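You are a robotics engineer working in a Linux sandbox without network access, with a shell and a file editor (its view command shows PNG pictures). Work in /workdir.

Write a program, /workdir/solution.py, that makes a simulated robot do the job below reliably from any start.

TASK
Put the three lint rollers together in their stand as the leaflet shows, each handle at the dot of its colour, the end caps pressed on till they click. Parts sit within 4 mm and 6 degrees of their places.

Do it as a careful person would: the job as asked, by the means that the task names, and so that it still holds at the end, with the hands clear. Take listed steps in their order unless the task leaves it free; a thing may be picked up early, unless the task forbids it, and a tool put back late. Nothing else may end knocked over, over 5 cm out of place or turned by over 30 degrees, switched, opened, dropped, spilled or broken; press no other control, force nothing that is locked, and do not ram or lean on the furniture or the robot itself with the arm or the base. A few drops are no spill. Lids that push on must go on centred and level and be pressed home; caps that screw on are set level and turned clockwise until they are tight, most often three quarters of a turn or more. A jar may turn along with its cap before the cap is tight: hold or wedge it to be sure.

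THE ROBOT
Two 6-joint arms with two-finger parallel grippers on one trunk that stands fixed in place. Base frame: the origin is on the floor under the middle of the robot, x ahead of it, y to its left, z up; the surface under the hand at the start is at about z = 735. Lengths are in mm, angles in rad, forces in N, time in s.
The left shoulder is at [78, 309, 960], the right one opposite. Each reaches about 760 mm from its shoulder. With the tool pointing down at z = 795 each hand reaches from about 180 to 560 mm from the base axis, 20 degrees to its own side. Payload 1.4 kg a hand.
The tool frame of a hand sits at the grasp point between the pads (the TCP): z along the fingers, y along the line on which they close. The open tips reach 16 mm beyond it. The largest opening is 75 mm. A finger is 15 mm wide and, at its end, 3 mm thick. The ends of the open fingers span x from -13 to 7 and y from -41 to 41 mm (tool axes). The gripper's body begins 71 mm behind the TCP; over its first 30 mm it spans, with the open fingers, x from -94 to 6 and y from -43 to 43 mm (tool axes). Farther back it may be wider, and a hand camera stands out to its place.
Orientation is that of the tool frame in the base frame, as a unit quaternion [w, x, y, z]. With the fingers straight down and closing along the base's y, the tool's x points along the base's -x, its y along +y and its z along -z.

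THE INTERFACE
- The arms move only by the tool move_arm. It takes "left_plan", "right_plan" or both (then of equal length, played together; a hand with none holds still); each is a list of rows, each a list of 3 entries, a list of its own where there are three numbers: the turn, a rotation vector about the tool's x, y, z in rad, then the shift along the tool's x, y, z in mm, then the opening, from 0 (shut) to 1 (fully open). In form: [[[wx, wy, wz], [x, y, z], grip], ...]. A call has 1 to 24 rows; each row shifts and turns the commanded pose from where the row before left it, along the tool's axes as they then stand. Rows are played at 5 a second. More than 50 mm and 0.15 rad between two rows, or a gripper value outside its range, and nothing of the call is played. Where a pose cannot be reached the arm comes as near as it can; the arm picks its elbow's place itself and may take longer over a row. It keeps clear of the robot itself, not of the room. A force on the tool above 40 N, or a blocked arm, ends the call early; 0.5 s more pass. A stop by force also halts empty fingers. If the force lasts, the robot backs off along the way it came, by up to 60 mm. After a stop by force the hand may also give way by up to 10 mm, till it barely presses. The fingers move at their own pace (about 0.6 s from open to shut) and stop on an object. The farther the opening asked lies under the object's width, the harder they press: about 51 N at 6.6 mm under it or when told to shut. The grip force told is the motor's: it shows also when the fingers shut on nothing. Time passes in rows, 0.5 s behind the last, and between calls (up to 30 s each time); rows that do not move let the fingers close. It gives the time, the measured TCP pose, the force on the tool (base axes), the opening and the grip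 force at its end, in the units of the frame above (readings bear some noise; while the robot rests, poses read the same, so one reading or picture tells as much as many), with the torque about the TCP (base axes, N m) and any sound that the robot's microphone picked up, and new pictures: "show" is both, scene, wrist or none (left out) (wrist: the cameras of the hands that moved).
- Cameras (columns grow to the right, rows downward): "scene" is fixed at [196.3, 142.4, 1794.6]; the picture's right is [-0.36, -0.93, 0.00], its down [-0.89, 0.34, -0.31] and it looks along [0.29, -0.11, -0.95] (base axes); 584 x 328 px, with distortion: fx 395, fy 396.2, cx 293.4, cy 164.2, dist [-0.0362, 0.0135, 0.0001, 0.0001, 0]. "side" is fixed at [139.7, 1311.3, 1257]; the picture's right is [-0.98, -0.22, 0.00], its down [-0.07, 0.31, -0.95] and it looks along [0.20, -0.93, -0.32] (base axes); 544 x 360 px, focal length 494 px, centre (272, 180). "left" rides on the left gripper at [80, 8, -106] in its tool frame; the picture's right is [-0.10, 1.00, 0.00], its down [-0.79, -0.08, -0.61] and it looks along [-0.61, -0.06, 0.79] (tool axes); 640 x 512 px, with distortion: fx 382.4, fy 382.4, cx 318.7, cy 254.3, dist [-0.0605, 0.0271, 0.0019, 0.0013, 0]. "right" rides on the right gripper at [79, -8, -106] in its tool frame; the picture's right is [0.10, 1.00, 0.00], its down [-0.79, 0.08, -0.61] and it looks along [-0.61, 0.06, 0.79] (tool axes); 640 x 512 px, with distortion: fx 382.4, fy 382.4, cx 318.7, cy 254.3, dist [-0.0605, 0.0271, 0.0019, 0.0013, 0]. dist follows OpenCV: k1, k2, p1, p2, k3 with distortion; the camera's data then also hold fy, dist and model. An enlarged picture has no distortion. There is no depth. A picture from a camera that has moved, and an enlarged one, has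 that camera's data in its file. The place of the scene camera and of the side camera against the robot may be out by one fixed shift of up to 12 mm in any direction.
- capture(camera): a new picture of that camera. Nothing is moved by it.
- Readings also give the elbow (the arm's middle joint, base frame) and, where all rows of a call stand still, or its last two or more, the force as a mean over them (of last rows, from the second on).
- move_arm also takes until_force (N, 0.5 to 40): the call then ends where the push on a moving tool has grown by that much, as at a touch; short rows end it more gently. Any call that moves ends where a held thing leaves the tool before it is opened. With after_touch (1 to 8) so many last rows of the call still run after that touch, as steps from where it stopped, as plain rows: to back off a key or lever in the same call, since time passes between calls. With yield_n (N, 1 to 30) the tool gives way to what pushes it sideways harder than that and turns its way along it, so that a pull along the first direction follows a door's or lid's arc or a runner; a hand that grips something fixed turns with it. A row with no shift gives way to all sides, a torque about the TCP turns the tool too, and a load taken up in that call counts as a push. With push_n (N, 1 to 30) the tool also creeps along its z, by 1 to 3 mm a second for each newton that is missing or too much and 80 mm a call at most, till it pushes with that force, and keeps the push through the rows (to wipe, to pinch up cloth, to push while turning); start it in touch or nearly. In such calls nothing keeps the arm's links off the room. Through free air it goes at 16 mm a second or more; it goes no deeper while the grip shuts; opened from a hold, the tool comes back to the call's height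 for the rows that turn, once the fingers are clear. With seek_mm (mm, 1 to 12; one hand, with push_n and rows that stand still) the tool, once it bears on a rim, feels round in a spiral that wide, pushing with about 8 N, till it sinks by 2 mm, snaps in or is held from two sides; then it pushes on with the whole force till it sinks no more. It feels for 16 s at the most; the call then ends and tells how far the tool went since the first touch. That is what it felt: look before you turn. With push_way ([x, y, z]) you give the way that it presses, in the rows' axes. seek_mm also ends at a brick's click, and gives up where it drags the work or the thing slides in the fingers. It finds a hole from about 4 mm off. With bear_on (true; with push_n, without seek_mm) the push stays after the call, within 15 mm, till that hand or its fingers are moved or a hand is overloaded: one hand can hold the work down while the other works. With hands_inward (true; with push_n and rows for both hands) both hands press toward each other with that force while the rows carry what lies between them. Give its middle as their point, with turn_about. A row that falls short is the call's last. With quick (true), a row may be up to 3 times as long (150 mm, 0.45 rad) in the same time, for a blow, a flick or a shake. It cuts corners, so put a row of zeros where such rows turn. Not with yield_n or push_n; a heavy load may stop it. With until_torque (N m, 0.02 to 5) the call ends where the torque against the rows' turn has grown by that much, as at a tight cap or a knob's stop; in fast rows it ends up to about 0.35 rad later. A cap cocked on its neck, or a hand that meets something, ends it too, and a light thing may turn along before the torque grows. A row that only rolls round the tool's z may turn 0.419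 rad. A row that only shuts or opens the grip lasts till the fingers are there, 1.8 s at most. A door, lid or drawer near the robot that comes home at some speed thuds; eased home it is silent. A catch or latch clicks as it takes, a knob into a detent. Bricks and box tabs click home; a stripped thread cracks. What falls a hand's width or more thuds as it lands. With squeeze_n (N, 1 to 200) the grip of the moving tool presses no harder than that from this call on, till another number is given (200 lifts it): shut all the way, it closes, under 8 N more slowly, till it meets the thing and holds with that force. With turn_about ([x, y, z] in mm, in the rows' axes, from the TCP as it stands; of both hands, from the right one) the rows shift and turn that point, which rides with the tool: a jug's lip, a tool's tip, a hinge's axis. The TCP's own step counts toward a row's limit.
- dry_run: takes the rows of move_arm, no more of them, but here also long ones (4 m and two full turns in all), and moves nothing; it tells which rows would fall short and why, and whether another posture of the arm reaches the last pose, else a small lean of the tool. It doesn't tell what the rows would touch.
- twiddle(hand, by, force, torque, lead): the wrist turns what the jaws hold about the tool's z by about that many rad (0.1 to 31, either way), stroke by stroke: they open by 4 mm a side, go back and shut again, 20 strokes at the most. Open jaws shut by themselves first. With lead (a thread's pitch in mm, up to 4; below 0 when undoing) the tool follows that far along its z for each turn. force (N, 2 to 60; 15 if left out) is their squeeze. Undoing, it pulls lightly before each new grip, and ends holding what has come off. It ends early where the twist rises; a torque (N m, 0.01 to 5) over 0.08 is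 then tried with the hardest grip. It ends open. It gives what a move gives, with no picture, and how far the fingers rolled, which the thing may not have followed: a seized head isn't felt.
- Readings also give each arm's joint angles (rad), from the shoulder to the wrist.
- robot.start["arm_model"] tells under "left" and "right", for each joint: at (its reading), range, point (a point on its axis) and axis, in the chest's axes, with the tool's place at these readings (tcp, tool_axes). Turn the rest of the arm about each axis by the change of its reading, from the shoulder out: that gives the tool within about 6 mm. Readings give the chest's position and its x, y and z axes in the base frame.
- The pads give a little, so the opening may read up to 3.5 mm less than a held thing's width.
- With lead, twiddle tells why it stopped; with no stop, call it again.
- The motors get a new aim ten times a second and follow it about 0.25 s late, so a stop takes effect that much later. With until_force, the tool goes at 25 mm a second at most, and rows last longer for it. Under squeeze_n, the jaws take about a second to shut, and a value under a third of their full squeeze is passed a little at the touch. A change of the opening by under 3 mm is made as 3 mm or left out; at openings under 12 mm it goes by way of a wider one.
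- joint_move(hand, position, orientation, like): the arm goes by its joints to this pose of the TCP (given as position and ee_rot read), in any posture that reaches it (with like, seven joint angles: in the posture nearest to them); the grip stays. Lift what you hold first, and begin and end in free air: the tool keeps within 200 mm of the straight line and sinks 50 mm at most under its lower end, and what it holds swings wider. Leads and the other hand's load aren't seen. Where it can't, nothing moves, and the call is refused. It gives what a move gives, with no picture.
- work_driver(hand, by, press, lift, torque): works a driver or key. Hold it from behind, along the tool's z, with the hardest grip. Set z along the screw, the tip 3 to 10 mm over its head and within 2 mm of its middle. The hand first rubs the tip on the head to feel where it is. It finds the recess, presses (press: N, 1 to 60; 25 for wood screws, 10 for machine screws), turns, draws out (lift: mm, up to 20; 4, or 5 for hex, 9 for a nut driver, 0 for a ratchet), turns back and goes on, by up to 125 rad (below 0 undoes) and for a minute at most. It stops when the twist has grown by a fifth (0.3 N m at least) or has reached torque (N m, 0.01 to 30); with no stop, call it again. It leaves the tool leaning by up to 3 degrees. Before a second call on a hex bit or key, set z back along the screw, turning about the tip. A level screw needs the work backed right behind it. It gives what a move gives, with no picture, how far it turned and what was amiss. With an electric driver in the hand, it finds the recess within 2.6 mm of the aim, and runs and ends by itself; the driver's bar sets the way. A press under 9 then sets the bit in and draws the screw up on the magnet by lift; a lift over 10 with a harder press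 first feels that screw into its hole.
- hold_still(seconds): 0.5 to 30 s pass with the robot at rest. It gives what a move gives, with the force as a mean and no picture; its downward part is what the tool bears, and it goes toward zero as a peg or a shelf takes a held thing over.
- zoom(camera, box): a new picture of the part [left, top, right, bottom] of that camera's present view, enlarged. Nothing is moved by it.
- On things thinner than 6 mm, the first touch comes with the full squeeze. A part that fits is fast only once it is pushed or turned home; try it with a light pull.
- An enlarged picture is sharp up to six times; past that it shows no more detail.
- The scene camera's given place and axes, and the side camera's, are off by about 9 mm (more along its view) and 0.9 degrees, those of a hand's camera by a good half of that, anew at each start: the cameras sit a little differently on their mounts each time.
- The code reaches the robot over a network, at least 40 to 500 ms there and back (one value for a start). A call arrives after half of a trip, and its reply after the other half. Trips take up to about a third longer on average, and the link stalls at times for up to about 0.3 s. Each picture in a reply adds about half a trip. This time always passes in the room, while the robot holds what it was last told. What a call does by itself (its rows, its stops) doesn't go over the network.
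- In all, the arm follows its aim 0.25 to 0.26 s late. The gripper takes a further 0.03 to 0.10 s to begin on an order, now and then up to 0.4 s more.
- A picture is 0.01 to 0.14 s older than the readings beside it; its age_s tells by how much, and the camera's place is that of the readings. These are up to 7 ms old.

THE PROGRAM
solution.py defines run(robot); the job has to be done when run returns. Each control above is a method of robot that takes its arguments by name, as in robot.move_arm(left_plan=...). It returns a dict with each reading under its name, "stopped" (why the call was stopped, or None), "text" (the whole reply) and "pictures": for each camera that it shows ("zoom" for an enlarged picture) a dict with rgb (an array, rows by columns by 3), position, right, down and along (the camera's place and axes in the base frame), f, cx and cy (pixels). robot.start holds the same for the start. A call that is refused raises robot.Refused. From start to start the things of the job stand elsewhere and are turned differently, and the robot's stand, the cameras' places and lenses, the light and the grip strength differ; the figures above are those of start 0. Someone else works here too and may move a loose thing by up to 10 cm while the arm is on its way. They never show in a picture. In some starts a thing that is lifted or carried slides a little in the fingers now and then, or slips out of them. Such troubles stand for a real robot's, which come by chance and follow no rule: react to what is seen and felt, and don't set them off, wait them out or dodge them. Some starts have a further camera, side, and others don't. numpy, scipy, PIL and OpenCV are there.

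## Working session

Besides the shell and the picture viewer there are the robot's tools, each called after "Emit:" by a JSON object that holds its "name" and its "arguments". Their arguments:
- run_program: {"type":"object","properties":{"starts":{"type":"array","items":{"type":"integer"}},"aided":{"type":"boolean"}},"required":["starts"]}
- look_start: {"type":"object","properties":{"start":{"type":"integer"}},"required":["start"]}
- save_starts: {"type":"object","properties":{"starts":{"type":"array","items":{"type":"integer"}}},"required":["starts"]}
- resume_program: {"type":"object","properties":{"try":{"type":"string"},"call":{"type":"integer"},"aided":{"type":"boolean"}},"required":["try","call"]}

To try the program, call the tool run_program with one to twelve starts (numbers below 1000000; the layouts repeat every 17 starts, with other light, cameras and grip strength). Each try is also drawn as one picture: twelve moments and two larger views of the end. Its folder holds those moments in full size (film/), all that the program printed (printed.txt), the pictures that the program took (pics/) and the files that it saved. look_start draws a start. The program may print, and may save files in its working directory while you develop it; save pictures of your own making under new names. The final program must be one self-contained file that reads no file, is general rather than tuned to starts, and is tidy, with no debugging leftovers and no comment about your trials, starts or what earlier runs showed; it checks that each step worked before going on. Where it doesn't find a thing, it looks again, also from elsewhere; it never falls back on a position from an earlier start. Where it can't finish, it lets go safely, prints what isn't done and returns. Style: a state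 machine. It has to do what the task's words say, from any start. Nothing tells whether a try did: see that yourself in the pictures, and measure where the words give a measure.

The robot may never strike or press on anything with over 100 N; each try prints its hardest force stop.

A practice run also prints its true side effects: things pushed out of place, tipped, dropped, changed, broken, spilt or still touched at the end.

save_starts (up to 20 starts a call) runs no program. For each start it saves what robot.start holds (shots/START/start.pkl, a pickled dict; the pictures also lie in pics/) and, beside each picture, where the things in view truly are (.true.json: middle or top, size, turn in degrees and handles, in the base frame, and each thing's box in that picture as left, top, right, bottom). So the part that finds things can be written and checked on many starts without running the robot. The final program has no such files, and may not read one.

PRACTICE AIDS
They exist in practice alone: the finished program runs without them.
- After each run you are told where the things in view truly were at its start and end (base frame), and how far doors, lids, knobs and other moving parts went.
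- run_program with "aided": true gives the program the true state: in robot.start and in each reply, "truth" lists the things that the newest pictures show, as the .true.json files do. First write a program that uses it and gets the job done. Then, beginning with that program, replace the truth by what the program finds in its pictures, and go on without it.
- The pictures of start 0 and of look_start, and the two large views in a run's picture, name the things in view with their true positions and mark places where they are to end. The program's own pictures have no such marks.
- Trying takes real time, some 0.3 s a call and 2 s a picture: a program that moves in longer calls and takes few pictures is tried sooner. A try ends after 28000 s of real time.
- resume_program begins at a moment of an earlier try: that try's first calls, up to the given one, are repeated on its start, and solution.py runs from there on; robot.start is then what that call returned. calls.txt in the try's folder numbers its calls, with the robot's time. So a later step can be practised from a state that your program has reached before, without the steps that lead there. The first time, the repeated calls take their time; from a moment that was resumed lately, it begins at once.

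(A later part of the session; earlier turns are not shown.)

Emit:
{"name": "run_program", "arguments": {"starts": [2001,2002,2003,2004,2005,2006,2007,2008,2009,2010,2011,2012]}}

```text
start 2001: the program ran to its end; ended at 850 s after 583 calls; force stops 0; side effects: none; picture: runs/060_start2001/film.png
truly, at the start (base frame, mm): roller stand middle [411.0, 230.0, 758.0], turned -101.0 degrees; red roller handle middle [355.0, 456.0, 744.0], turned -87.0 degrees; roller spool middle [220.0, 330.0, 774.0], turned -168.0 degrees; sticky refill middle [452.0, -31.0, 772.0], turned -165.0 degrees; yellow roller handle middle [360.0, 519.0, 744.0], turned -93.0 degrees; roller spool middle [218.0, 487.0, 774.0], turned -178.0 degrees; sticky refill middle [346.0, -94.0, 772.0], turned -21.0 degrees; blue roller handle middle [347.0, 391.0, 744.0], turned -92.0 degrees; roller spool middle [289.0, 278.0, 774.0], turned -43.0 degrees; sticky refill middle [346.0, -9.0, 772.0], turned -180.0 degrees; roller end cap middle [297.0, 78.0, 741.0], turned -154.0 degrees; roller end cap middle [204.0, -103.0, 741.0], turned -101.0 degrees; roller end cap middle [268.0, -36.0, 741.0], turned 170.0 degrees; conditioner bottle middle [430.0, -190.0, 774.0], turned -96.0 degrees; pot lid middle [350.0, -200.0, 740.0], turned -90.0 degrees; pot lid middle [275.0, -200.0, 740.0], turned -90.0 degrees
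truly, at the end (base frame, mm): roller stand middle [411.0, 230.0, 758.0], turned -101.0 degrees; red roller handle middle [433.0, 300.0, 828.0], turned -102.0 degrees; roller spool middle [420.0, 230.0, 864.0], turned -160.0 degrees; sticky refill middle [420.0, 230.0, 865.0], turned -124.0 degrees; yellow roller handle middle [419.0, 229.0, 828.0], turned -102.0 degrees; roller spool middle [405.0, 159.0, 864.0], turned 151.0 degrees; sticky refill middle [404.0, 159.0, 865.0], turned -32.0 degrees; blue roller handle middle [405.0, 158.0, 828.0], turned -101.0 degrees; roller spool middle [434.0, 300.0, 864.0], turned 39.0 degrees; sticky refill middle [433.0, 300.0, 865.0], turned -147.0 degrees; roller end cap middle [433.0, 300.0, 911.0], turned -61.0 degrees; roller end cap middle [405.0, 158.0, 911.0], turned -82.0 degrees; roller end cap middle [419.0, 229.0, 911.0], turned -112.0 degrees; toothbrush handle middle [260.0, -560.0, 770.0], turned -90.0 degrees; lip balm middle [255.0, -630.0, 766.0], turned -90.0 degrees; night cream pot middle [255.0, -413.0, 750.0], turned -90.0 degrees
All three rollers are together in their stand.

start 2002: the program ran to its end; ended at 828 s after 586 calls; force stops 0; side effects: none; picture: runs/060_start2002/film.png
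truly, at the start (base frame, mm): roller stand middle [393.0, 241.0, 758.0], turned -81.0 degrees; red roller handle middle [325.0, 461.0, 744.0], turned -92.0 degrees; roller spool middle [261.0, 282.0, 774.0], turned 26.0 degrees; sticky refill middle [563.0, -73.0, 772.0], turned -113.0 degrees; yellow roller handle middle [360.0, 519.0, 744.0], turned -93.0 degrees; roller spool middle [388.0, 69.0, 774.0], turned -107.0 degrees; sticky refill middle [314.0, 81.0, 772.0], turned 92.0 degrees; blue roller handle middle [347.0, 392.0, 744.0], turned -88.0 degrees; roller spool middle [243.0, 158.0, 774.0], turned -157.0 degrees; sticky refill middle [439.0, -75.0, 772.0], turned -20.0 degrees; roller end cap middle [233.0, 51.0, 741.0], turned 84.0 degrees; roller end cap middle [197.0, -13.0, 741.0], turned -20.0 degrees; roller end cap middle [327.0, -2.0, 741.0], turned -174.0 degrees; pot lid middle [275.0, -200.0, 740.0], turned -90.0 degrees; pot lid middle [350.0, -200.0, 740.0], turned -90.0 degrees; lint roller leaflet middle [591.0, 210.0, 868.0], turned -90.0 degrees
truly, at the end (base frame, mm): roller stand middle [393.0, 241.0, 758.0], turned -81.0 degrees; red roller handle middle [390.0, 313.0, 828.0], turned -81.0 degrees; roller spool middle [390.0, 314.0, 864.0], turned 110.0 degrees; sticky refill middle [413.0, 172.0, 865.0], turned -149.0 degrees; yellow roller handle middle [401.0, 242.0, 828.0], turned -81.0 degrees; roller spool middle [401.0, 242.0, 864.0], turned -80.0 degrees; sticky refill middle [390.0, 314.0, 865.0], turned 146.0 degrees; blue roller handle middle [412.0, 171.0, 828.0], turned -82.0 degrees; roller spool middle [413.0, 172.0, 864.0], turned -79.0 degrees; sticky refill middle [400.0, 242.0, 865.0], turned -26.0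 degrees; roller end cap middle [390.0, 314.0, 911.0], turned 167.0 degrees; roller end cap middle [412.0, 171.0, 911.0], turned 78.0 degrees; roller end cap middle [401.0, 242.0, 911.0], turned -120.0 degrees; toothbrush handle middle [260.0, -560.0, 770.0], turned -90.0 degrees; lip balm middle [255.0, -630.0, 766.0], turned -90.0 degrees; night cream pot middle [255.0, -413.0, 750.0], turned -90.0 degrees
truly, parts that move: light switch rocker turns from -7 (shut) to 7 (open) degrees: 7 at the start, 7 to 7 on the way, 7 at the end
All three rollers are together in their stand.

start 2003: the program ran to its end; ended at 1229 s after 747 calls; force stops 0; side effects: none; picture: runs/060_start2003/film.png
truly, at the start (base frame, mm): roller stand middle [393.0, 132.0, 758.0], turned -91.0 degrees; red roller handle middle [372.0, 357.0, 744.0], turned -95.0 degrees; roller spool middle [290.0, 193.0, 774.0], turned 3.0 degrees; sticky refill middle [393.0, -124.0, 772.0], turned 51.0 degrees; yellow roller handle middle [334.0, 421.0, 744.0], turned -89.0 degrees; roller spool middle [207.0, 309.0, 774.0], turned -8.0 degrees; sticky refill middle [288.0, 111.0, 772.0], turned 99.0 degrees; blue roller handle middle [373.0, 283.0, 744.0], turned -90.0 degrees; roller spool middle [227.0, 118.0, 774.0], turned 8.0 degrees; sticky refill middle [521.0, -160.0, 772.0], turned 142.0 degrees; roller end cap middle [329.0, -50.0, 741.0], turned 74.0 degrees; roller end cap middle [186.0, -10.0, 741.0], turned 91.0 degrees; roller end cap middle [318.0, -228.0, 741.0], turned 154.0 degrees; lint roller leaflet middle [583.0, 149.0, 868.0], turned -88.0 degrees; pot lid middle [275.0, -300.0, 740.0], turned -90.0 degrees; conditioner bottle middle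 [430.0, -290.0, 774.0], turned -96.0 degrees
truly, at the end (base frame, mm): roller stand middle [393.0, 132.0, 758.0], turned -91.0 degrees; red roller handle middle [401.0, 204.0, 828.0], turned -91.0 degrees; roller spool middle [402.0, 203.0, 864.0], turned 65.0 degrees; sticky refill middle [400.0, 133.0, 865.0], turned 53.0 degrees; yellow roller handle middle [400.0, 132.0, 828.0], turned -91.0 degrees; roller spool middle [399.0, 61.0, 864.0], turned -167.0 degrees; sticky refill middle [401.0, 203.0, 865.0], turned 174.0 degrees; blue roller handle middle [399.0, 60.0, 828.0], turned -91.0 degrees; roller spool middle [400.0, 132.0, 864.0], turned 10.0 degrees; sticky refill middle [400.0, 62.0, 865.0], turned 173.0 degrees; roller end cap middle [401.0, 204.0, 911.0], turned 133.0 degrees; roller end cap middle [400.0, 132.0, 911.0], turned 121.0 degrees; roller end cap middle [399.0, 60.0, 911.0], turned -162.0 degrees; toothbrush handle middle [260.0, -660.0, 770.0], turned -90.0 degrees; night cream pot middle [255.0, -513.0, 750.0], turned -90.0 degrees; lip balm middle [255.0, -730.0, 766.0], turned -90.0 degrees
truly, parts that move: light switch rocker turns from -7 (shut) to 7 (open) degrees: 7 at the start, 7 to 7 on the way, 7 at the end
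All three rollers are together in their stand.

start 2004: the program ran to its end; ended at 1083 s after 687 calls; force stops 0; side effects: none; picture: runs/060_start2004/film.png
truly, at the start (base frame, mm): roller stand middle [479.0, 189.0, 758.0], turned -127.0 degrees; red roller handle middle [460.0, 412.0, 744.0], turned -88.0 degrees; roller spool middle [342.0, 289.0, 774.0], turned -5.0 degrees; sticky refill middle [540.0, -95.0, 772.0], turned 49.0 degrees; yellow roller handle middle [428.0, 474.0, 744.0], turned -95.0 degrees; roller spool middle [330.0, 122.0, 774.0], turned 59.0 degrees; sticky refill middle [293.0, -76.0, 772.0], turned 88.0 degrees; blue roller handle middle [491.0, 348.0, 744.0], turned -89.0 degrees; roller spool middle [452.0, -73.0, 774.0], turned 136.0 degrees; sticky refill middle [439.0, -158.0, 772.0], turned -107.0 degrees; roller end cap middle [516.0, 2.0, 741.0], turned 12.0 degrees; roller end cap middle [327.0, 29.0, 741.0], turned -117.0 degrees; roller end cap middle [326.0, -168.0, 741.0], turned -144.0 degrees; pot lid middle [375.0, -250.0, 740.0], turned -90.0 degrees; pot lid middle [450.0, -250.0, 740.0], turned -90.0 degrees; bottle cap middle [375.0, -320.0, 747.0], turned -90.0 degrees
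truly, at the end (base frame, mm): roller stand middle [479.0, 189.0, 758.0], turned -127.0 degrees; red roller handle middle [528.0, 241.0, 828.0], turned -127.0 degrees; roller spool middle [484.0, 184.0, 864.0], turned 30.0 degrees; sticky refill middle [528.0, 241.0, 865.0], turned 57.0 degrees; yellow roller handle middle [484.0, 184.0, 828.0], turned -127.0 degrees; roller spool middle [528.0, 241.0, 864.0], turned 110.0 degrees; sticky refill middle [484.0, 184.0, 865.0], turned -171.0 degrees; blue roller handle middle [442.0, 126.0, 828.0], turned -127.0 degrees; roller spool middle [442.0, 126.0, 864.0], turned 164.0 degrees; sticky refill middle [442.0, 127.0, 865.0], turned -54.0 degrees; roller end cap middle [528.0, 241.0, 911.0], turned 20.0 degrees; roller end cap middle [484.0, 184.0, 911.0], turned -64.0 degrees; roller end cap middle [442.0, 126.0, 911.0], turned -105.0 degrees; toothbrush handle middle [360.0, -610.0, 770.0], turned -90.0 degrees; lip balm middle [355.0, -680.0, 766.0], turned -90.0 degrees; night cream pot middle [355.0, -463.0, 750.0], turned -90.0 degrees
Trouble: no light hold on the rod
All three rollers are together in their stand.

start 2005: the program ran to its end; ended at 1019 s after 614 calls; force stops 0; side effects: none; picture: runs/060_start2005/film.png
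truly, at the start (base frame, mm): roller stand middle [351.0, 170.0, 758.0], turned 85.0 degrees; red roller handle middle [370.0, 405.0, 744.0], turned -86.0 degrees; roller spool middle [201.0, 350.0, 774.0], turned 69.0 degrees; sticky refill middle [259.0, 272.0, 772.0], turned 11.0 degrees; yellow roller handle middle [360.0, 469.0, 744.0], turned -93.0 degrees; roller spool middle [448.0, 83.0, 774.0], turned -94.0 degrees; sticky refill middle [403.0, -138.0, 772.0], turned 16.0 degrees; blue roller handle middle [349.0, 341.0, 744.0], turned -95.0 degrees; roller spool middle [401.0, -5.0, 774.0], turned 180.0 degrees; sticky refill middle [230.0, 152.0, 772.0], turned 83.0 degrees; roller end cap middle [293.0, -5.0, 741.0], turned 157.0 degrees; roller end cap middle [212.0, 41.0, 741.0], turned -164.0 degrees; roller end cap middle [286.0, -145.0, 741.0], turned -161.0 degrees; pot lid middle [275.0, -250.0, 740.0], turned -90.0 degrees; pot lid middle [350.0, -250.0, 740.0], turned -90.0 degrees; conditioner bottle middle [430.0, -240.0, 774.0], turned -96.0 degrees
truly, at the end (base frame, mm): roller stand middle [351.0, 170.0, 758.0], turned 85.0 degrees; red roller handle middle [336.0, 99.0, 828.0], turned -96.0 degrees; roller spool middle [350.0, 242.0, 864.0], turned 140.0 degrees; sticky refill middle [344.0, 171.0, 865.0], turned 5.0 degrees; yellow roller handle middle [343.0, 171.0, 828.0], turned -95.0 degrees; roller spool middle [336.0, 99.0, 864.0], turned -89.0 degrees; sticky refill middle [351.0, 241.0, 865.0], turned 57.0 degrees; blue roller handle middle [349.0, 242.0, 828.0], turned -95.0 degrees; roller spool middle [343.0, 171.0, 864.0], turned -170.0 degrees; sticky refill middle [336.0, 99.0, 865.0], turned 124.0 degrees;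 roller end cap middle [336.0, 99.0, 911.0], turned 136.0 degrees; roller end cap middle [343.0, 171.0, 911.0], turned -51.0 degrees; roller end cap middle [349.0, 242.0, 911.0], turned -92.0 degrees; toothbrush handle middle [260.0, -610.0, 770.0], turned -90.0 degrees; lip balm middle [255.0, -680.0, 766.0], turned -90.0 degrees; bottle cap middle [275.0, -385.0, 747.0], turned -90.0 degrees
All three rollers are together in their stand.

start 2006: the program ran to its end; ended at 984 s after 672 calls; force stops 0; side effects: none; picture: runs/060_start2006/film.png
truly, at the start (base frame, mm): roller stand middle [540.0, 132.0, 758.0], turned 100.0 degrees; red roller handle middle [515.0, 408.0, 744.0], turned -90.0 degrees; roller spool middle [437.0, 156.0, 774.0], turned 160.0 degrees; sticky refill middle [397.0, -49.0, 772.0], turned -113.0 degrees; yellow roller handle middle [511.0, 469.0, 744.0], turned -86.0 degrees; roller spool middle [403.0, 247.0, 774.0], turned 26.0 degrees; sticky refill middle [356.0, -175.0, 772.0], turned -139.0 degrees; blue roller handle middle [489.0, 329.0, 744.0], turned -80.0 degrees; roller spool middle [485.0, -71.0, 774.0], turned 125.0 degrees; sticky refill middle [651.0, -181.0, 772.0], turned 52.0 degrees; roller end cap middle [428.0, 74.0, 741.0], turned -88.0 degrees; roller end cap middle [356.0, 47.0, 741.0], turned 1.0 degrees; roller end cap middle [562.0, -148.0, 741.0], turned 170.0 degrees; pot lid middle [425.0, -250.0, 740.0], turned -90.0 degrees; bottle cap middle [425.0, -320.0, 747.0], turned -90.0 degrees; pot lid middle [500.0, -250.0, 740.0], turned -90.0 degrees
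truly, at the end (base frame, mm): roller stand middle [540.0, 132.0, 758.0], turned 100.0 degrees; red roller handle middle [544.0, 60.0, 828.0], turned -81.0 degrees; roller spool middle [544.0, 60.0, 864.0], turned -179.0 degrees; sticky refill middle [543.0, 59.0, 865.0], turned -120.0 degrees; yellow roller handle middle [533.0, 131.0, 828.0], turned -80.0 degrees; roller spool middle [533.0, 130.0, 864.0], turned 5.0 degrees; sticky refill middle [522.0, 202.0, 865.0], turned -53.0 degrees; blue roller handle middle [521.0, 202.0, 828.0], turned -80.0 degrees; roller spool middle [521.0, 202.0, 864.0], turned 150.0 degrees; sticky refill middle [533.0, 129.0, 865.0], turned 107.0 degrees; roller end cap middle [544.0, 60.0, 911.0], turned -48.0 degrees; roller end cap middle [533.0, 131.0, 911.0], turned 55.0 degrees; roller end cap middle [521.0, 202.0, 911.0], turned -136.0 degrees; toothbrush handle middle [410.0, -610.0, 770.0], turned -90.0 degrees; lip balm middle [405.0, -680.0, 766.0], turned -90.0 degrees; night cream pot middle [405.0, -463.0, 750.0], turned -90.0 degrees
All three rollers are together in their stand.

start 2007: the program ran to its end; ended at 1004 s after 617 calls; force stops 0; side effects: none; picture: runs/060_start2007/film.png
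truly, at the start (base frame, mm): roller stand middle [373.0, 239.0, 758.0], turned 107.0 degrees; red roller handle middle [489.0, 460.0, 744.0], turned -90.0 degrees; roller spool middle [265.0, 407.0, 774.0], turned -128.0 degrees; sticky refill middle [519.0, -129.0, 772.0], turned 146.0 degrees; yellow roller handle middle [374.0, 517.0, 744.0], turned -94.0 degrees; roller spool middle [483.0, 261.0, 774.0], turned 14.0 degrees; sticky refill middle [241.0, -60.0, 772.0], turned -10.0 degrees; blue roller handle middle [401.0, 398.0, 744.0], turned -92.0 degrees; roller spool middle [426.0, 74.0, 774.0], turned -22.0 degrees; sticky refill middle [482.0, -4.0, 772.0], turned 2.0 degrees; roller end cap middle [260.0, 11.0, 741.0], turned 116.0 degrees; roller end cap middle [380.0, 3.0, 741.0], turned -63.0 degrees; roller end cap middle [398.0, -104.0, 741.0], turned -89.0 degrees; pot lid middle [325.0, -200.0, 740.0], turned -90.0 degrees; pot lid middle [400.0, -200.0, 740.0], turned -90.0 degrees; conditioner bottle middle [480.0, -190.0, 774.0], turned -96.0 degrees
truly, at the end (base frame, mm): roller stand middle [373.0, 239.0, 758.0], turned 107.0 degrees; red roller handle middle [386.0, 168.0, 828.0], turned -74.0 degrees; roller spool middle [345.0, 306.0, 864.0], turned -80.0 degrees; sticky refill middle [346.0, 306.0, 865.0], turned 147.0 degrees; yellow roller handle middle [365.0, 237.0, 828.0], turned -73.0 degrees; roller spool middle [386.0, 168.0, 864.0], turned 47.0 degrees; sticky refill middle [365.0, 237.0, 865.0], turned 113.0 degrees; blue roller handle middle [345.0, 305.0, 828.0], turned -73.0 degrees; roller spool middle [366.0, 237.0, 864.0], turned -7.0 degrees; sticky refill middle [386.0, 168.0, 865.0], turned 5.0 degrees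; roller end cap middle [365.0, 237.0, 911.0], turned 178.0 degrees; roller end cap middle [386.0, 168.0, 911.0], turned -47.0 degrees; roller end cap middle [345.0, 305.0, 911.0], turned -26.0 degrees; toothbrush handle middle [310.0, -560.0, 770.0], turned -90.0 degrees; lip balm middle [305.0, -630.0, 766.0], turned -90.0 degrees; night cream pot middle [305.0, -413.0, 750.0], turned -90.0 degrees
Trouble: a cap is not where it was
All three rollers are together in their stand.

start 2008: the program ran to its end; ended at 1071 s after 590 calls; force stops 0; side effects: none; picture: runs/060_start2008/film.png
truly, at the start (base frame, mm): roller stand middle [557.0, 119.0, 758.0], turned -89.0 degrees; red roller handle middle [497.0, 352.0, 744.0], turned -92.0 degrees; roller spool middle [595.0, -44.0, 774.0], turned 9.0 degrees; sticky refill middle [537.0, -119.0, 772.0], turned 89.0 degrees; yellow roller handle middle [507.0, 415.0, 744.0], turned -95.0 degrees; roller spool middle [427.0, 141.0, 774.0], turned 32.0 degrees; sticky refill middle [368.0, -54.0, 772.0], turned -88.0 degrees; blue roller handle middle [528.0, 278.0, 744.0], turned -94.0 degrees; roller spool middle [387.0, 59.0, 774.0], turned -170.0 degrees; sticky refill middle [479.0, -183.0, 772.0], turned -22.0 degrees; roller end cap middle [477.0, -17.0, 741.0], turned -172.0 degrees; roller end cap middle [456.0, -93.0, 741.0], turned -105.0 degrees; roller end cap middle [379.0, -228.0, 741.0], turned -66.0 degrees; pot lid middle [425.0, -300.0, 740.0], turned -90.0 degrees; bottle cap middle [425.0, -370.0, 747.0], turned -90.0 degrees; pot lid middle [500.0, -300.0, 740.0], turned -90.0 degrees
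truly, at the end (base frame, mm): roller stand middle [557.0, 119.0, 758.0], turned -89.0 degrees; red roller handle middle [564.0, 191.0, 828.0], turned -89.0 degrees; roller spool middle [565.0, 119.0, 864.0], turned 8.0 degrees; sticky refill middle [564.0, 190.0, 865.0], turned 135.0 degrees; yellow roller handle middle [565.0, 119.0, 828.0], turned -91.0 degrees; roller spool middle [564.0, 191.0, 864.0], turned 51.0 degrees; sticky refill middle [566.0, 120.0, 865.0], turned -10.0 degrees; blue roller handle middle [566.0, 48.0, 828.0], turned -88.0 degrees; roller spool middle [567.0, 48.0, 864.0], turned -140.0 degrees; sticky refill middle [566.0, 48.0, 865.0], turned 10.0 degrees; roller end cap middle [564.0, 191.0, 911.0], turned 145.0 degrees; roller end cap middle [565.0, 119.0, 911.0], turned -74.0 degrees; roller end cap middle [566.0, 48.0, 911.0], turned -50.0 degrees; night cream pot middle [405.0, -513.0, 750.0], turned -90.0 degrees; toothbrush handle middle [410.0, -660.0, 770.0], turned -90.0 degrees; lip balm middle [405.0, -730.0, 766.0], turned -90.0 degrees
Trouble: a handle did not turn between the fingers
All three rollers are together in their stand.

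start 2009: the program ran to its end; ended at 864 s after 567 calls; force stops 0; side effects: none; picture: runs/060_start2009/film.png
truly, at the start (base frame, mm): roller stand middle [485.0, 210.0, 758.0], turned -90.0 degrees; red roller handle middle [476.0, 458.0, 744.0], turned -91.0 degrees; roller spool middle [399.0, 320.0, 774.0], turned 65.0 degrees; sticky refill middle [395.0, 226.0, 772.0], turned 161.0 degrees; yellow roller handle middle [477.0, 524.0, 744.0], turned -91.0 degrees; roller spool middle [559.0, 260.0, 774.0], turned -91.0 degrees; sticky refill middle [438.0, -96.0, 772.0], turned 146.0 degrees; blue roller handle middle [477.0, 387.0, 744.0], turned -87.0 degrees; roller spool middle [311.0, 189.0, 774.0], turned 163.0 degrees; sticky refill middle [611.0, -146.0, 772.0], turned -160.0 degrees; roller end cap middle [399.0, 143.0, 741.0], turned 32.0 degrees; roller end cap middle [312.0, 72.0, 741.0], turned 119.0 degrees; roller end cap middle [359.0, -53.0, 741.0], turned -33.0 degrees; pot lid middle [375.0, -200.0, 740.0], turned -90.0 degrees; pot lid middle [450.0, -200.0, 740.0], turned -90.0 degrees; bottle cap middle [375.0, -270.0, 747.0], turned -90.0 degrees
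truly, at the end (base frame, mm): roller stand middle [485.0, 210.0, 758.0], turned -90.0 degrees; red roller handle middle [493.0, 282.0, 828.0], turned -90.0 degrees; roller spool middle [493.0, 211.0, 864.0], turned 56.0 degrees; sticky refill middle [492.0, 282.0, 865.0], turned 162.0 degrees; yellow roller handle middle [493.0, 211.0, 828.0], turned -90.0 degrees; roller spool middle [493.0, 282.0, 864.0], turned -48.0 degrees; sticky refill middle [492.0, 211.0, 865.0], turned 133.0 degrees; blue roller handle middle [493.0, 139.0, 828.0], turned -90.0 degrees; roller spool middle [493.0, 138.0, 864.0], turned -151.0 degrees; sticky refill middle [493.0, 139.0, 865.0], turned -100.0 degrees; roller end cap middle [493.0, 282.0, 911.0], turned 16.0 degrees; roller end cap middle [493.0, 211.0, 911.0], turned -166.0 degrees; roller end cap middle [493.0, 139.0, 911.0], turned -3.0 degrees; toothbrush handle middle [360.0, -560.0, 770.0], turned -90.0 degrees; lip balm middle [355.0, -630.0, 766.0], turned -90.0 degrees; night cream pot middle [355.0, -413.0, 750.0], turned -90.0 degrees
All three rollers are together in their stand.

start 2010: the program ran to its end; ended at 822 s after 525 calls; force stops 0; side effects: none; picture: runs/060_start2010/film.png
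truly, at the start (base frame, mm): roller stand middle [460.0, 251.0, 758.0], turned 43.0 degrees; red roller handle middle [495.0, 461.0, 744.0], turned -93.0 degrees; roller spool middle [302.0, 287.0, 774.0], turned -21.0 degrees; sticky refill middle [479.0, -69.0, 772.0], turned 29.0 degrees; yellow roller handle middle [487.0, 518.0, 744.0], turned -93.0 degrees; roller spool middle [321.0, 405.0, 774.0], turned 117.0 degrees; sticky refill middle [536.0, 1.0, 772.0], turned -102.0 degrees; blue roller handle middle [468.0, 395.0, 744.0], turned -91.0 degrees; roller spool middle [297.0, -14.0, 774.0], turned -30.0 degrees; sticky refill middle [452.0, 18.0, 772.0], turned 137.0 degrees; roller end cap middle [456.0, 108.0, 741.0], turned 179.0 degrees; roller end cap middle [332.0, 58.0, 741.0], turned -19.0 degrees; roller end cap middle [389.0, -75.0, 741.0], turned 51.0 degrees; pot lid middle [375.0, -200.0, 740.0], turned -90.0 degrees; pot lid middle [450.0, -200.0, 740.0], turned -90.0 degrees; bottle cap middle [375.0, -270.0, 747.0], turned -90.0 degrees
truly, at the end (base frame, mm): roller stand middle [460.0, 251.0, 758.0], turned 43.0 degrees; red roller handle middle [402.0, 208.0, 828.0], turned -137.0 degrees; roller spool middle [402.0, 208.0, 864.0], turned -112.0 degrees; sticky refill middle [507.0, 305.0, 865.0], turned 76.0 degrees; yellow roller handle middle [454.0, 257.0, 828.0], turned -137.0 degrees; roller spool middle [454.0, 257.0, 864.0], turned 57.0 degrees; sticky refill middle [454.0, 257.0, 865.0], turned -63.0 degrees; blue roller handle middle [507.0, 306.0, 828.0], turned -136.0 degrees; roller spool middle [508.0, 305.0, 864.0], turned 57.0 degrees; sticky refill middle [401.0, 207.0, 865.0], turned 149.0 degrees; roller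 end cap middle [402.0, 208.0, 911.0], turned -169.0 degrees; roller end cap middle [454.0, 257.0, 911.0], turned 9.0 degrees; roller end cap middle [507.0, 306.0, 911.0], turned 139.0 degrees; toothbrush handle middle [360.0, -560.0, 770.0], turned -90.0 degrees; lip balm middle [355.0, -630.0, 766.0], turned -90.0 degrees; night cream pot middle [355.0, -413.0, 750.0], turned -90.0 degrees
All three rollers are together in their stand.

start 2011: the program ran to its end; ended at 910 s after 594 calls; force stops 0; side effects: none; picture: runs/060_start2011/film.png
truly, at the start (base frame, mm): roller stand middle [399.0, 223.0, 758.0], turned -90.0 degrees; red roller handle middle [341.0, 451.0, 744.0], turned -90.0 degrees; roller spool middle [193.0, 484.0, 774.0], turned -105.0 degrees; sticky refill middle [290.0, 278.0, 772.0], turned -137.0 degrees; yellow roller handle middle [322.0, 521.0, 744.0], turned -95.0 degrees; roller spool middle [422.0, -1.0, 774.0], turned -83.0 degrees; sticky refill middle [332.0, 38.0, 772.0], turned 0.0 degrees; blue roller handle middle [319.0, 376.0, 744.0], turned -93.0 degrees; roller spool middle [238.0, 208.0, 774.0], turned -45.0 degrees; sticky refill middle [446.0, -72.0, 772.0], turned -31.0 degrees; roller end cap middle [307.0, 109.0, 741.0], turned -158.0 degrees; roller end cap middle [233.0, 38.0, 741.0], turned -67.0 degrees; roller end cap middle [238.0, -137.0, 741.0], turned -16.0 degrees; pot lid middle [275.0, -200.0, 740.0], turned -90.0 degrees; lint roller leaflet middle [591.0, 210.0, 868.0], turned -90.0 degrees; pot lid middle [350.0, -200.0, 740.0], turned -90.0 degrees
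truly, at the end (base frame, mm): roller stand middle [399.0, 223.0, 758.0], turned -90.0 degrees; red roller handle middle [407.0, 294.0, 828.0], turned -90.0 degrees; roller spool middle [408.0, 152.0, 864.0], turned 131.0 degrees; sticky refill middle [406.0, 295.0, 865.0], turned -64.0 degrees; yellow roller handle middle [407.0, 222.0, 828.0], turned -91.0 degrees; roller spool middle [407.0, 222.0, 864.0], turned -49.0 degrees; sticky refill middle [407.0, 223.0, 865.0], turned -1.0 degrees; blue roller handle middle [407.0, 152.0, 828.0], turned -90.0 degrees; roller spool middle [407.0, 295.0, 864.0], turned 63.0 degrees; sticky refill middle [407.0, 152.0, 865.0], turned -17.0 degrees; roller end cap middle [407.0, 294.0, 911.0], turned -84.0 degrees; roller end cap middle [407.0, 222.0, 911.0], turned 7.0 degrees; roller end cap middle [407.0, 152.0, 911.0], turned -15.0 degrees; toothbrush handle middle [260.0, -560.0, 770.0], turned -90.0 degrees; lip balm middle [255.0, -630.0, 766.0], turned -90.0 degrees; night cream pot middle [255.0, -413.0, 750.0], turned -90.0 degrees
All three rollers are together in their stand.

start 2012: the program ran to its end; ended at 898 s after 533 calls; force stops 0; side effects: none; picture: runs/060_start2012/film.png
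truly, at the start (base frame, mm): roller stand middle [465.0, 294.0, 758.0], turned -79.0 degrees; red roller handle middle [410.0, 512.0, 744.0], turned -88.0 degrees; roller spool middle [269.0, 319.0, 774.0], turned 161.0 degrees; sticky refill middle [363.0, 127.0, 772.0], turned -70.0 degrees; yellow roller handle middle [418.0, 571.0, 744.0], turned -88.0 degrees; roller spool middle [315.0, -86.0, 774.0], turned 91.0 degrees; sticky refill middle [268.0, 178.0, 772.0], turned 119.0 degrees; blue roller handle middle [385.0, 457.0, 744.0], turned -90.0 degrees; roller spool middle [243.0, 424.0, 774.0], turned 145.0 degrees; sticky refill middle [455.0, 83.0, 772.0], turned 46.0 degrees; roller end cap middle [355.0, 261.0, 741.0], turned -94.0 degrees; roller end cap middle [461.0, 4.0, 741.0], turned -79.0 degrees; roller end cap middle [289.0, 70.0, 741.0], turned 115.0 degrees; pot lid middle [325.0, -150.0, 740.0], turned -90.0 degrees; pot lid middle [400.0, -150.0, 740.0], turned -90.0 degrees; bottle cap middle [325.0, -220.0, 747.0], turned -90.0 degrees
truly, at the end (base frame, mm): roller stand middle [465.0, 294.0, 758.0], turned -79.0 degrees; red roller handle middle [458.0, 367.0, 828.0], turned -79.0 degrees; roller spool middle [458.0, 367.0, 864.0], turned 86.0 degrees; sticky refill middle [458.0, 367.0, 865.0], turned -30.0 degrees; yellow roller handle middle [473.0, 296.0, 828.0], turned -79.0 degrees; roller spool middle [487.0, 226.0, 864.0], turned -172.0 degrees; sticky refill middle [487.0, 226.0, 865.0], turned 156.0 degrees; blue roller handle middle [487.0, 225.0, 828.0], turned -80.0 degrees; roller spool middle [473.0, 296.0, 864.0], turned 34.0 degrees; sticky refill middle [474.0, 296.0, 865.0], turned 87.0 degrees; roller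 end cap middle [458.0, 367.0, 911.0], turned -98.0 degrees; roller end cap middle [487.0, 225.0, 911.0], turned -52.0 degrees; roller end cap middle [473.0, 296.0, 911.0], turned -173.0 degrees; lip balm middle [305.0, -580.0, 766.0], turned -90.0 degrees; toothbrush handle middle [310.0, -510.0, 770.0], turned -90.0 degrees; night cream pot middle [305.0, -363.0, 750.0], turned -90.0 degrees
All three rollers are together in their stand.
```

Emit:
{"name": "run_program", "arguments": {"starts": [2013,2014,2015,2016,2017]}}

```text
start 2013: the program ran to its end; ended at 872 s after 632 calls; force stops 0; side effects: none; picture: runs/061_start2013/film.png
truly, at the start (base frame, mm): roller stand middle [557.0, 196.0, 758.0], turned -82.0 degrees; red roller handle middle [480.0, 407.0, 744.0], turned -91.0 degrees; roller spool middle [448.0, 131.0, 774.0], turned 101.0 degrees; sticky refill middle [358.0, 126.0, 772.0], turned 24.0 degrees; yellow roller handle middle [527.0, 472.0, 744.0], turned -97.0 degrees; roller spool middle [382.0, 340.0, 774.0], turned 98.0 degrees; sticky refill middle [733.0, -119.0, 772.0], turned 77.0 degrees; blue roller handle middle [510.0, 347.0, 744.0], turned -89.0 degrees; roller spool middle [357.0, -97.0, 774.0], turned -43.0 degrees; sticky refill middle [440.0, -38.0, 772.0], turned -60.0 degrees; roller end cap middle [468.0, 39.0, 741.0], turned 105.0 degrees; roller end cap middle [383.0, 42.0, 741.0], turned 73.0 degrees; roller end cap middle [351.0, -165.0, 741.0], turned 85.0 degrees; pot lid middle [425.0, -250.0, 740.0], turned -90.0 degrees; bottle cap middle [425.0, -320.0, 747.0], turned -90.0 degrees; pot lid middle [500.0, -250.0, 740.0], turned -90.0 degrees
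truly, at the end (base frame, mm): roller stand middle [557.0, 196.0, 758.0], turned -82.0 degrees; red roller handle middle [554.0, 268.0, 828.0], turned -82.0 degrees; roller spool middle [555.0, 268.0, 864.0], turned 124.0 degrees; sticky refill middle [555.0, 267.0, 865.0], turned 64.0 degrees; yellow roller handle middle [564.0, 197.0, 828.0], turned -82.0 degrees; roller spool middle [565.0, 197.0, 864.0], turned 87.0 degrees; sticky refill middle [564.0, 197.0, 865.0], turned -142.0 degrees; blue roller handle middle [575.0, 126.0, 828.0], turned -82.0 degrees; roller spool middle [575.0, 125.0, 864.0], turned 25.0 degrees; sticky refill middle [575.0, 125.0, 865.0], turned 69.0 degrees; roller end cap middle [554.0, 268.0, 911.0], turned 142.0 degrees; roller end cap middle [564.0, 197.0, 911.0], turned 126.0 degrees; roller end cap middle [575.0, 126.0, 911.0], turned 153.0 degrees; toothbrush handle middle [410.0, -610.0, 770.0], turned -90.0 degrees; night cream pot middle [405.0, -463.0, 750.0], turned -90.0 degrees; lip balm middle [405.0, -680.0, 766.0], turned -90.0 degrees
Trouble: a refill is not where it was
All three rollers are together in their stand.

start 2014: the program ran to its end; ended at 1155 s after 651 calls; force stops 0; side effects: none; picture: runs/061_start2014/film.png
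truly, at the start (base frame, mm): roller stand middle [480.0, 132.0, 758.0], turned -96.0 degrees; red roller handle middle [476.0, 358.0, 744.0], turned -92.0 degrees; roller spool middle [309.0, 313.0, 774.0], turned -113.0 degrees; sticky refill middle [378.0, 124.0, 772.0], turned 101.0 degrees; yellow roller handle middle [482.0, 424.0, 744.0], turned -90.0 degrees; roller spool middle [312.0, 58.0, 774.0], turned 55.0 degrees; sticky refill middle [492.0, -166.0, 772.0], turned -2.0 degrees; blue roller handle middle [457.0, 294.0, 744.0], turned -92.0 degrees; roller spool middle [319.0, -148.0, 774.0], turned -83.0 degrees; sticky refill middle [517.0, -81.0, 772.0], turned 2.0 degrees; roller end cap middle [383.0, -85.0, 741.0], turned 58.0 degrees; roller end cap middle [421.0, -199.0, 741.0], turned 80.0 degrees; roller end cap middle [297.0, -243.0, 741.0], turned -12.0 degrees; pot lid middle [375.0, -300.0, 740.0], turned -90.0 degrees; pot lid middle [450.0, -300.0, 740.0], turned -90.0 degrees; conditioner bottle middle [530.0, -290.0, 774.0], turned -96.0 degrees
truly, at the end (base frame, mm): roller stand middle [480.0, 132.0, 758.0], turned -96.0 degrees; red roller handle middle [495.0, 203.0, 828.0], turned -97.0 degrees; roller spool middle [488.0, 131.0, 864.0], turned 152.0 degrees; sticky refill middle [496.0, 203.0, 865.0], turned 156.0 degrees; yellow roller handle middle [488.0, 131.0, 828.0], turned -96.0 degrees; roller spool middle [496.0, 203.0, 864.0], turned 91.0 degrees; sticky refill middle [481.0, 61.0, 865.0], turned 54.0 degrees; blue roller handle middle [480.0, 60.0, 828.0], turned -95.0 degrees; roller spool middle [481.0, 61.0, 864.0], turned -45.0 degrees; sticky refill middle [488.0, 131.0, 865.0], turned 21.0 degrees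; roller end cap middle [495.0, 203.0, 911.0], turned 96.0 degrees; roller end cap middle [488.0, 131.0, 911.0], turned 118.0 degrees; roller end cap middle [480.0, 60.0, 911.0], turned 27.0 degrees; toothbrush handle middle [360.0, -660.0, 770.0], turned -90.0 degrees; night cream pot middle [355.0, -513.0, 750.0], turned -90.0 degrees; lip balm middle [355.0, -730.0, 766.0], turned -90.0 degrees
Trouble: the handle has slipped out of the fingers
All three rollers are together in their stand.

start 2015: the program ran to its end; ended at 801 s after 516 calls; force stops 0; side effects: none; picture: runs/061_start2015/film.png
truly, at the start (base frame, mm): roller stand middle [443.0, 200.0, 758.0], turned -114.0 degrees; red roller handle middle [363.0, 452.0, 744.0], turned -92.0 degrees; roller spool middle [276.0, 213.0, 774.0], turned 118.0 degrees; sticky refill middle [479.0, 20.0, 772.0], turned -123.0 degrees; yellow roller handle middle [385.0, 512.0, 744.0], turned -92.0 degrees; roller spool middle [243.0, 12.0, 774.0], turned -140.0 degrees; sticky refill middle [409.0, 14.0, 772.0], turned 55.0 degrees; blue roller handle middle [328.0, 395.0, 744.0], turned -88.0 degrees; roller spool middle [318.0, 104.0, 774.0], turned 79.0 degrees; sticky refill middle [416.0, -136.0, 772.0], turned -139.0 degrees; roller end cap middle [248.0, 91.0, 741.0], turned 21.0 degrees; roller end cap middle [261.0, -56.0, 741.0], turned 144.0 degrees; roller end cap middle [380.0, -68.0, 741.0], turned -9.0 degrees; pot lid middle [325.0, -200.0, 740.0], turned -90.0 degrees; pot lid middle [400.0, -200.0, 740.0], turned -90.0 degrees; conditioner bottle middle [480.0, -190.0, 774.0], turned -96.0 degrees
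truly, at the end (base frame, mm): roller stand middle [443.0, 200.0, 758.0], turned -114.0 degrees; red roller handle middle [479.0, 263.0, 828.0], turned -114.0 degrees; roller spool middle [450.0, 198.0, 864.0], turned 168.0 degrees; sticky refill middle [479.0, 264.0, 865.0], turned -132.0 degrees; yellow roller handle middle [450.0, 198.0, 828.0], turned -113.0 degrees; roller spool middle [422.0, 131.0, 864.0], turned -71.0 degrees; sticky refill middle [449.0, 198.0, 865.0], turned 121.0 degrees; blue roller handle middle [421.0, 131.0, 828.0], turned -114.0 degrees; roller spool middle [479.0, 263.0, 864.0], turned 144.0 degrees; sticky refill middle [422.0, 130.0, 865.0], turned -89.0 degrees; roller end cap middle [479.0, 263.0, 911.0], turned 87.0 degrees; roller end cap middle [421.0, 131.0, 911.0], turned -165.0 degrees; roller end cap middle [450.0, 198.0, 911.0], turned 28.0 degrees; toothbrush handle middle [310.0, -560.0, 770.0], turned -90.0 degrees; lip balm middle [305.0, -630.0, 766.0], turned -90.0 degrees; night cream pot middle [305.0, -413.0, 750.0], turned -90.0 degrees
truly, parts that move: light switch rocker turns from -7 (shut) to 7 (open) degrees: 7 at the start, 7 to 7 on the way, 7 at the end
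All three rollers are together in their stand.

start 2016: the program ran to its end; ended at 932 s after 596 calls; force stops 0; side effects: none; picture: runs/061_start2016/film.png
truly, at the start (base frame, mm): roller stand middle [503.0, 205.0, 758.0], turned -73.0 degrees; red roller handle middle [458.0, 456.0, 744.0], turned -93.0 degrees; roller spool middle [309.0, 345.0, 774.0], turned -5.0 degrees; sticky refill middle [552.0, 36.0, 772.0], turned -154.0 degrees; yellow roller handle middle [482.0, 521.0, 744.0], turned -90.0 degrees; roller spool middle [301.0, 476.0, 774.0], turned 71.0 degrees; sticky refill middle [322.0, -128.0, 772.0], turned -3.0 degrees; blue roller handle middle [480.0, 379.0, 744.0], turned -91.0 degrees; roller spool middle [305.0, 213.0, 774.0], turned -77.0 degrees; sticky refill middle [444.0, -70.0, 772.0], turned -167.0 degrees; roller end cap middle [319.0, 143.0, 741.0], turned 64.0 degrees; roller end cap middle [384.0, 91.0, 741.0], turned -33.0 degrees; roller end cap middle [355.0, -47.0, 741.0], turned -155.0 degrees; pot lid middle [375.0, -200.0, 740.0], turned -90.0 degrees; bottle cap middle [375.0, -270.0, 747.0], turned -90.0 degrees; pot lid middle [450.0, -200.0, 740.0], turned -90.0 degrees
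truly, at the end (base frame, mm): roller stand middle [503.0, 205.0, 758.0], turned -73.0 degrees; red roller handle middle [489.0, 276.0, 828.0], turned -73.0 degrees; roller spool middle [511.0, 207.0, 864.0], turned 56.0 degrees; sticky refill middle [489.0, 276.0, 865.0], turned -153.0 degrees; yellow roller handle middle [511.0, 207.0, 828.0], turned -73.0 degrees; roller spool middle [532.0, 139.0, 864.0], turned -34.0 degrees; sticky refill middle [531.0, 139.0, 865.0], turned 14.0 degrees; blue roller handle middle [531.0, 139.0, 828.0], turned -73.0 degrees; roller spool middle [490.0, 276.0, 864.0], turned -3.0 degrees; sticky refill middle [510.0, 208.0, 865.0], turned -166.0 degrees; roller end cap middle [511.0, 207.0, 911.0], turned 155.0 degrees; roller end cap middle [489.0, 276.0, 911.0], turned -16.0 degrees; roller end cap middle [531.0, 139.0, 911.0], turned -108.0 degrees; toothbrush handle middle [360.0, -560.0, 770.0], turned -90.0 degrees; lip balm middle [355.0, -630.0, 766.0], turned -90.0 degrees; night cream pot middle [355.0, -413.0, 750.0], turned -90.0 degrees
All three rollers are together in their stand.

start 2017: the program ran to its end; ended at 847 s after 575 calls; force stops 0; side effects: none; picture: runs/061_start2017/film.png
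truly, at the start (base frame, mm): roller stand middle [394.0, 169.0, 758.0], turned -86.0 degrees; red roller handle middle [333.0, 407.0, 744.0], turned -94.0 degrees; roller spool middle [218.0, 223.0, 774.0], turned -178.0 degrees; sticky refill middle [226.0, 146.0, 772.0], turned -144.0 degrees; yellow roller handle middle [360.0, 469.0, 744.0], turned -93.0 degrees; roller spool middle [260.0, -133.0, 774.0], turned 177.0 degrees; sticky refill middle [470.0, -145.0, 772.0], turned 63.0 degrees; blue roller handle middle [360.0, 347.0, 744.0], turned -89.0 degrees; roller spool middle [306.0, 193.0, 774.0], turned 14.0 degrees; sticky refill middle [338.0, -23.0, 772.0], turned 139.0 degrees; roller end cap middle [294.0, 121.0, 741.0], turned 30.0 degrees; roller end cap middle [303.0, 44.0, 741.0], turned -178.0 degrees; roller end cap middle [199.0, -252.0, 741.0], turned -8.0 degrees; conditioner bottle middle [430.0, -240.0, 774.0], turned -96.0 degrees; pot lid middle [350.0, -250.0, 740.0], turned -90.0 degrees; pot lid middle [275.0, -250.0, 740.0], turned -90.0 degrees
truly, at the end (base frame, mm): roller stand middle [394.0, 169.0, 758.0], turned -86.0 degrees; red roller handle middle [397.0, 241.0, 828.0], turned -86.0 degrees; roller spool middle [401.0, 170.0, 864.0], turned -158.0 degrees; sticky refill middle [396.0, 240.0, 865.0], turned -111.0 degrees; yellow roller handle middle [401.0, 170.0, 828.0], turned -86.0 degrees; roller spool middle [407.0, 98.0, 864.0], turned -107.0 degrees; sticky refill middle [407.0, 98.0, 865.0], turned 69.0 degrees; blue roller handle middle [406.0, 97.0, 828.0], turned -86.0 degrees; roller spool middle [396.0, 241.0, 864.0], turned 79.0 degrees; sticky refill middle [401.0, 170.0, 865.0], turned 148.0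 degrees; roller end cap middle [397.0, 241.0, 911.0], turned 94.0 degrees; roller end cap middle [401.0, 170.0, 911.0], turned -129.0 degrees; roller end cap middle [406.0, 97.0, 911.0], turned 26.0 degrees; toothbrush handle middle [260.0, -610.0, 770.0], turned -90.0 degrees; lip balm middle [255.0, -680.0, 766.0], turned -90.0 degrees; night cream pot middle [255.0, -463.0, 750.0], turned -90.0 degrees
All three rollers are together in their stand.
```

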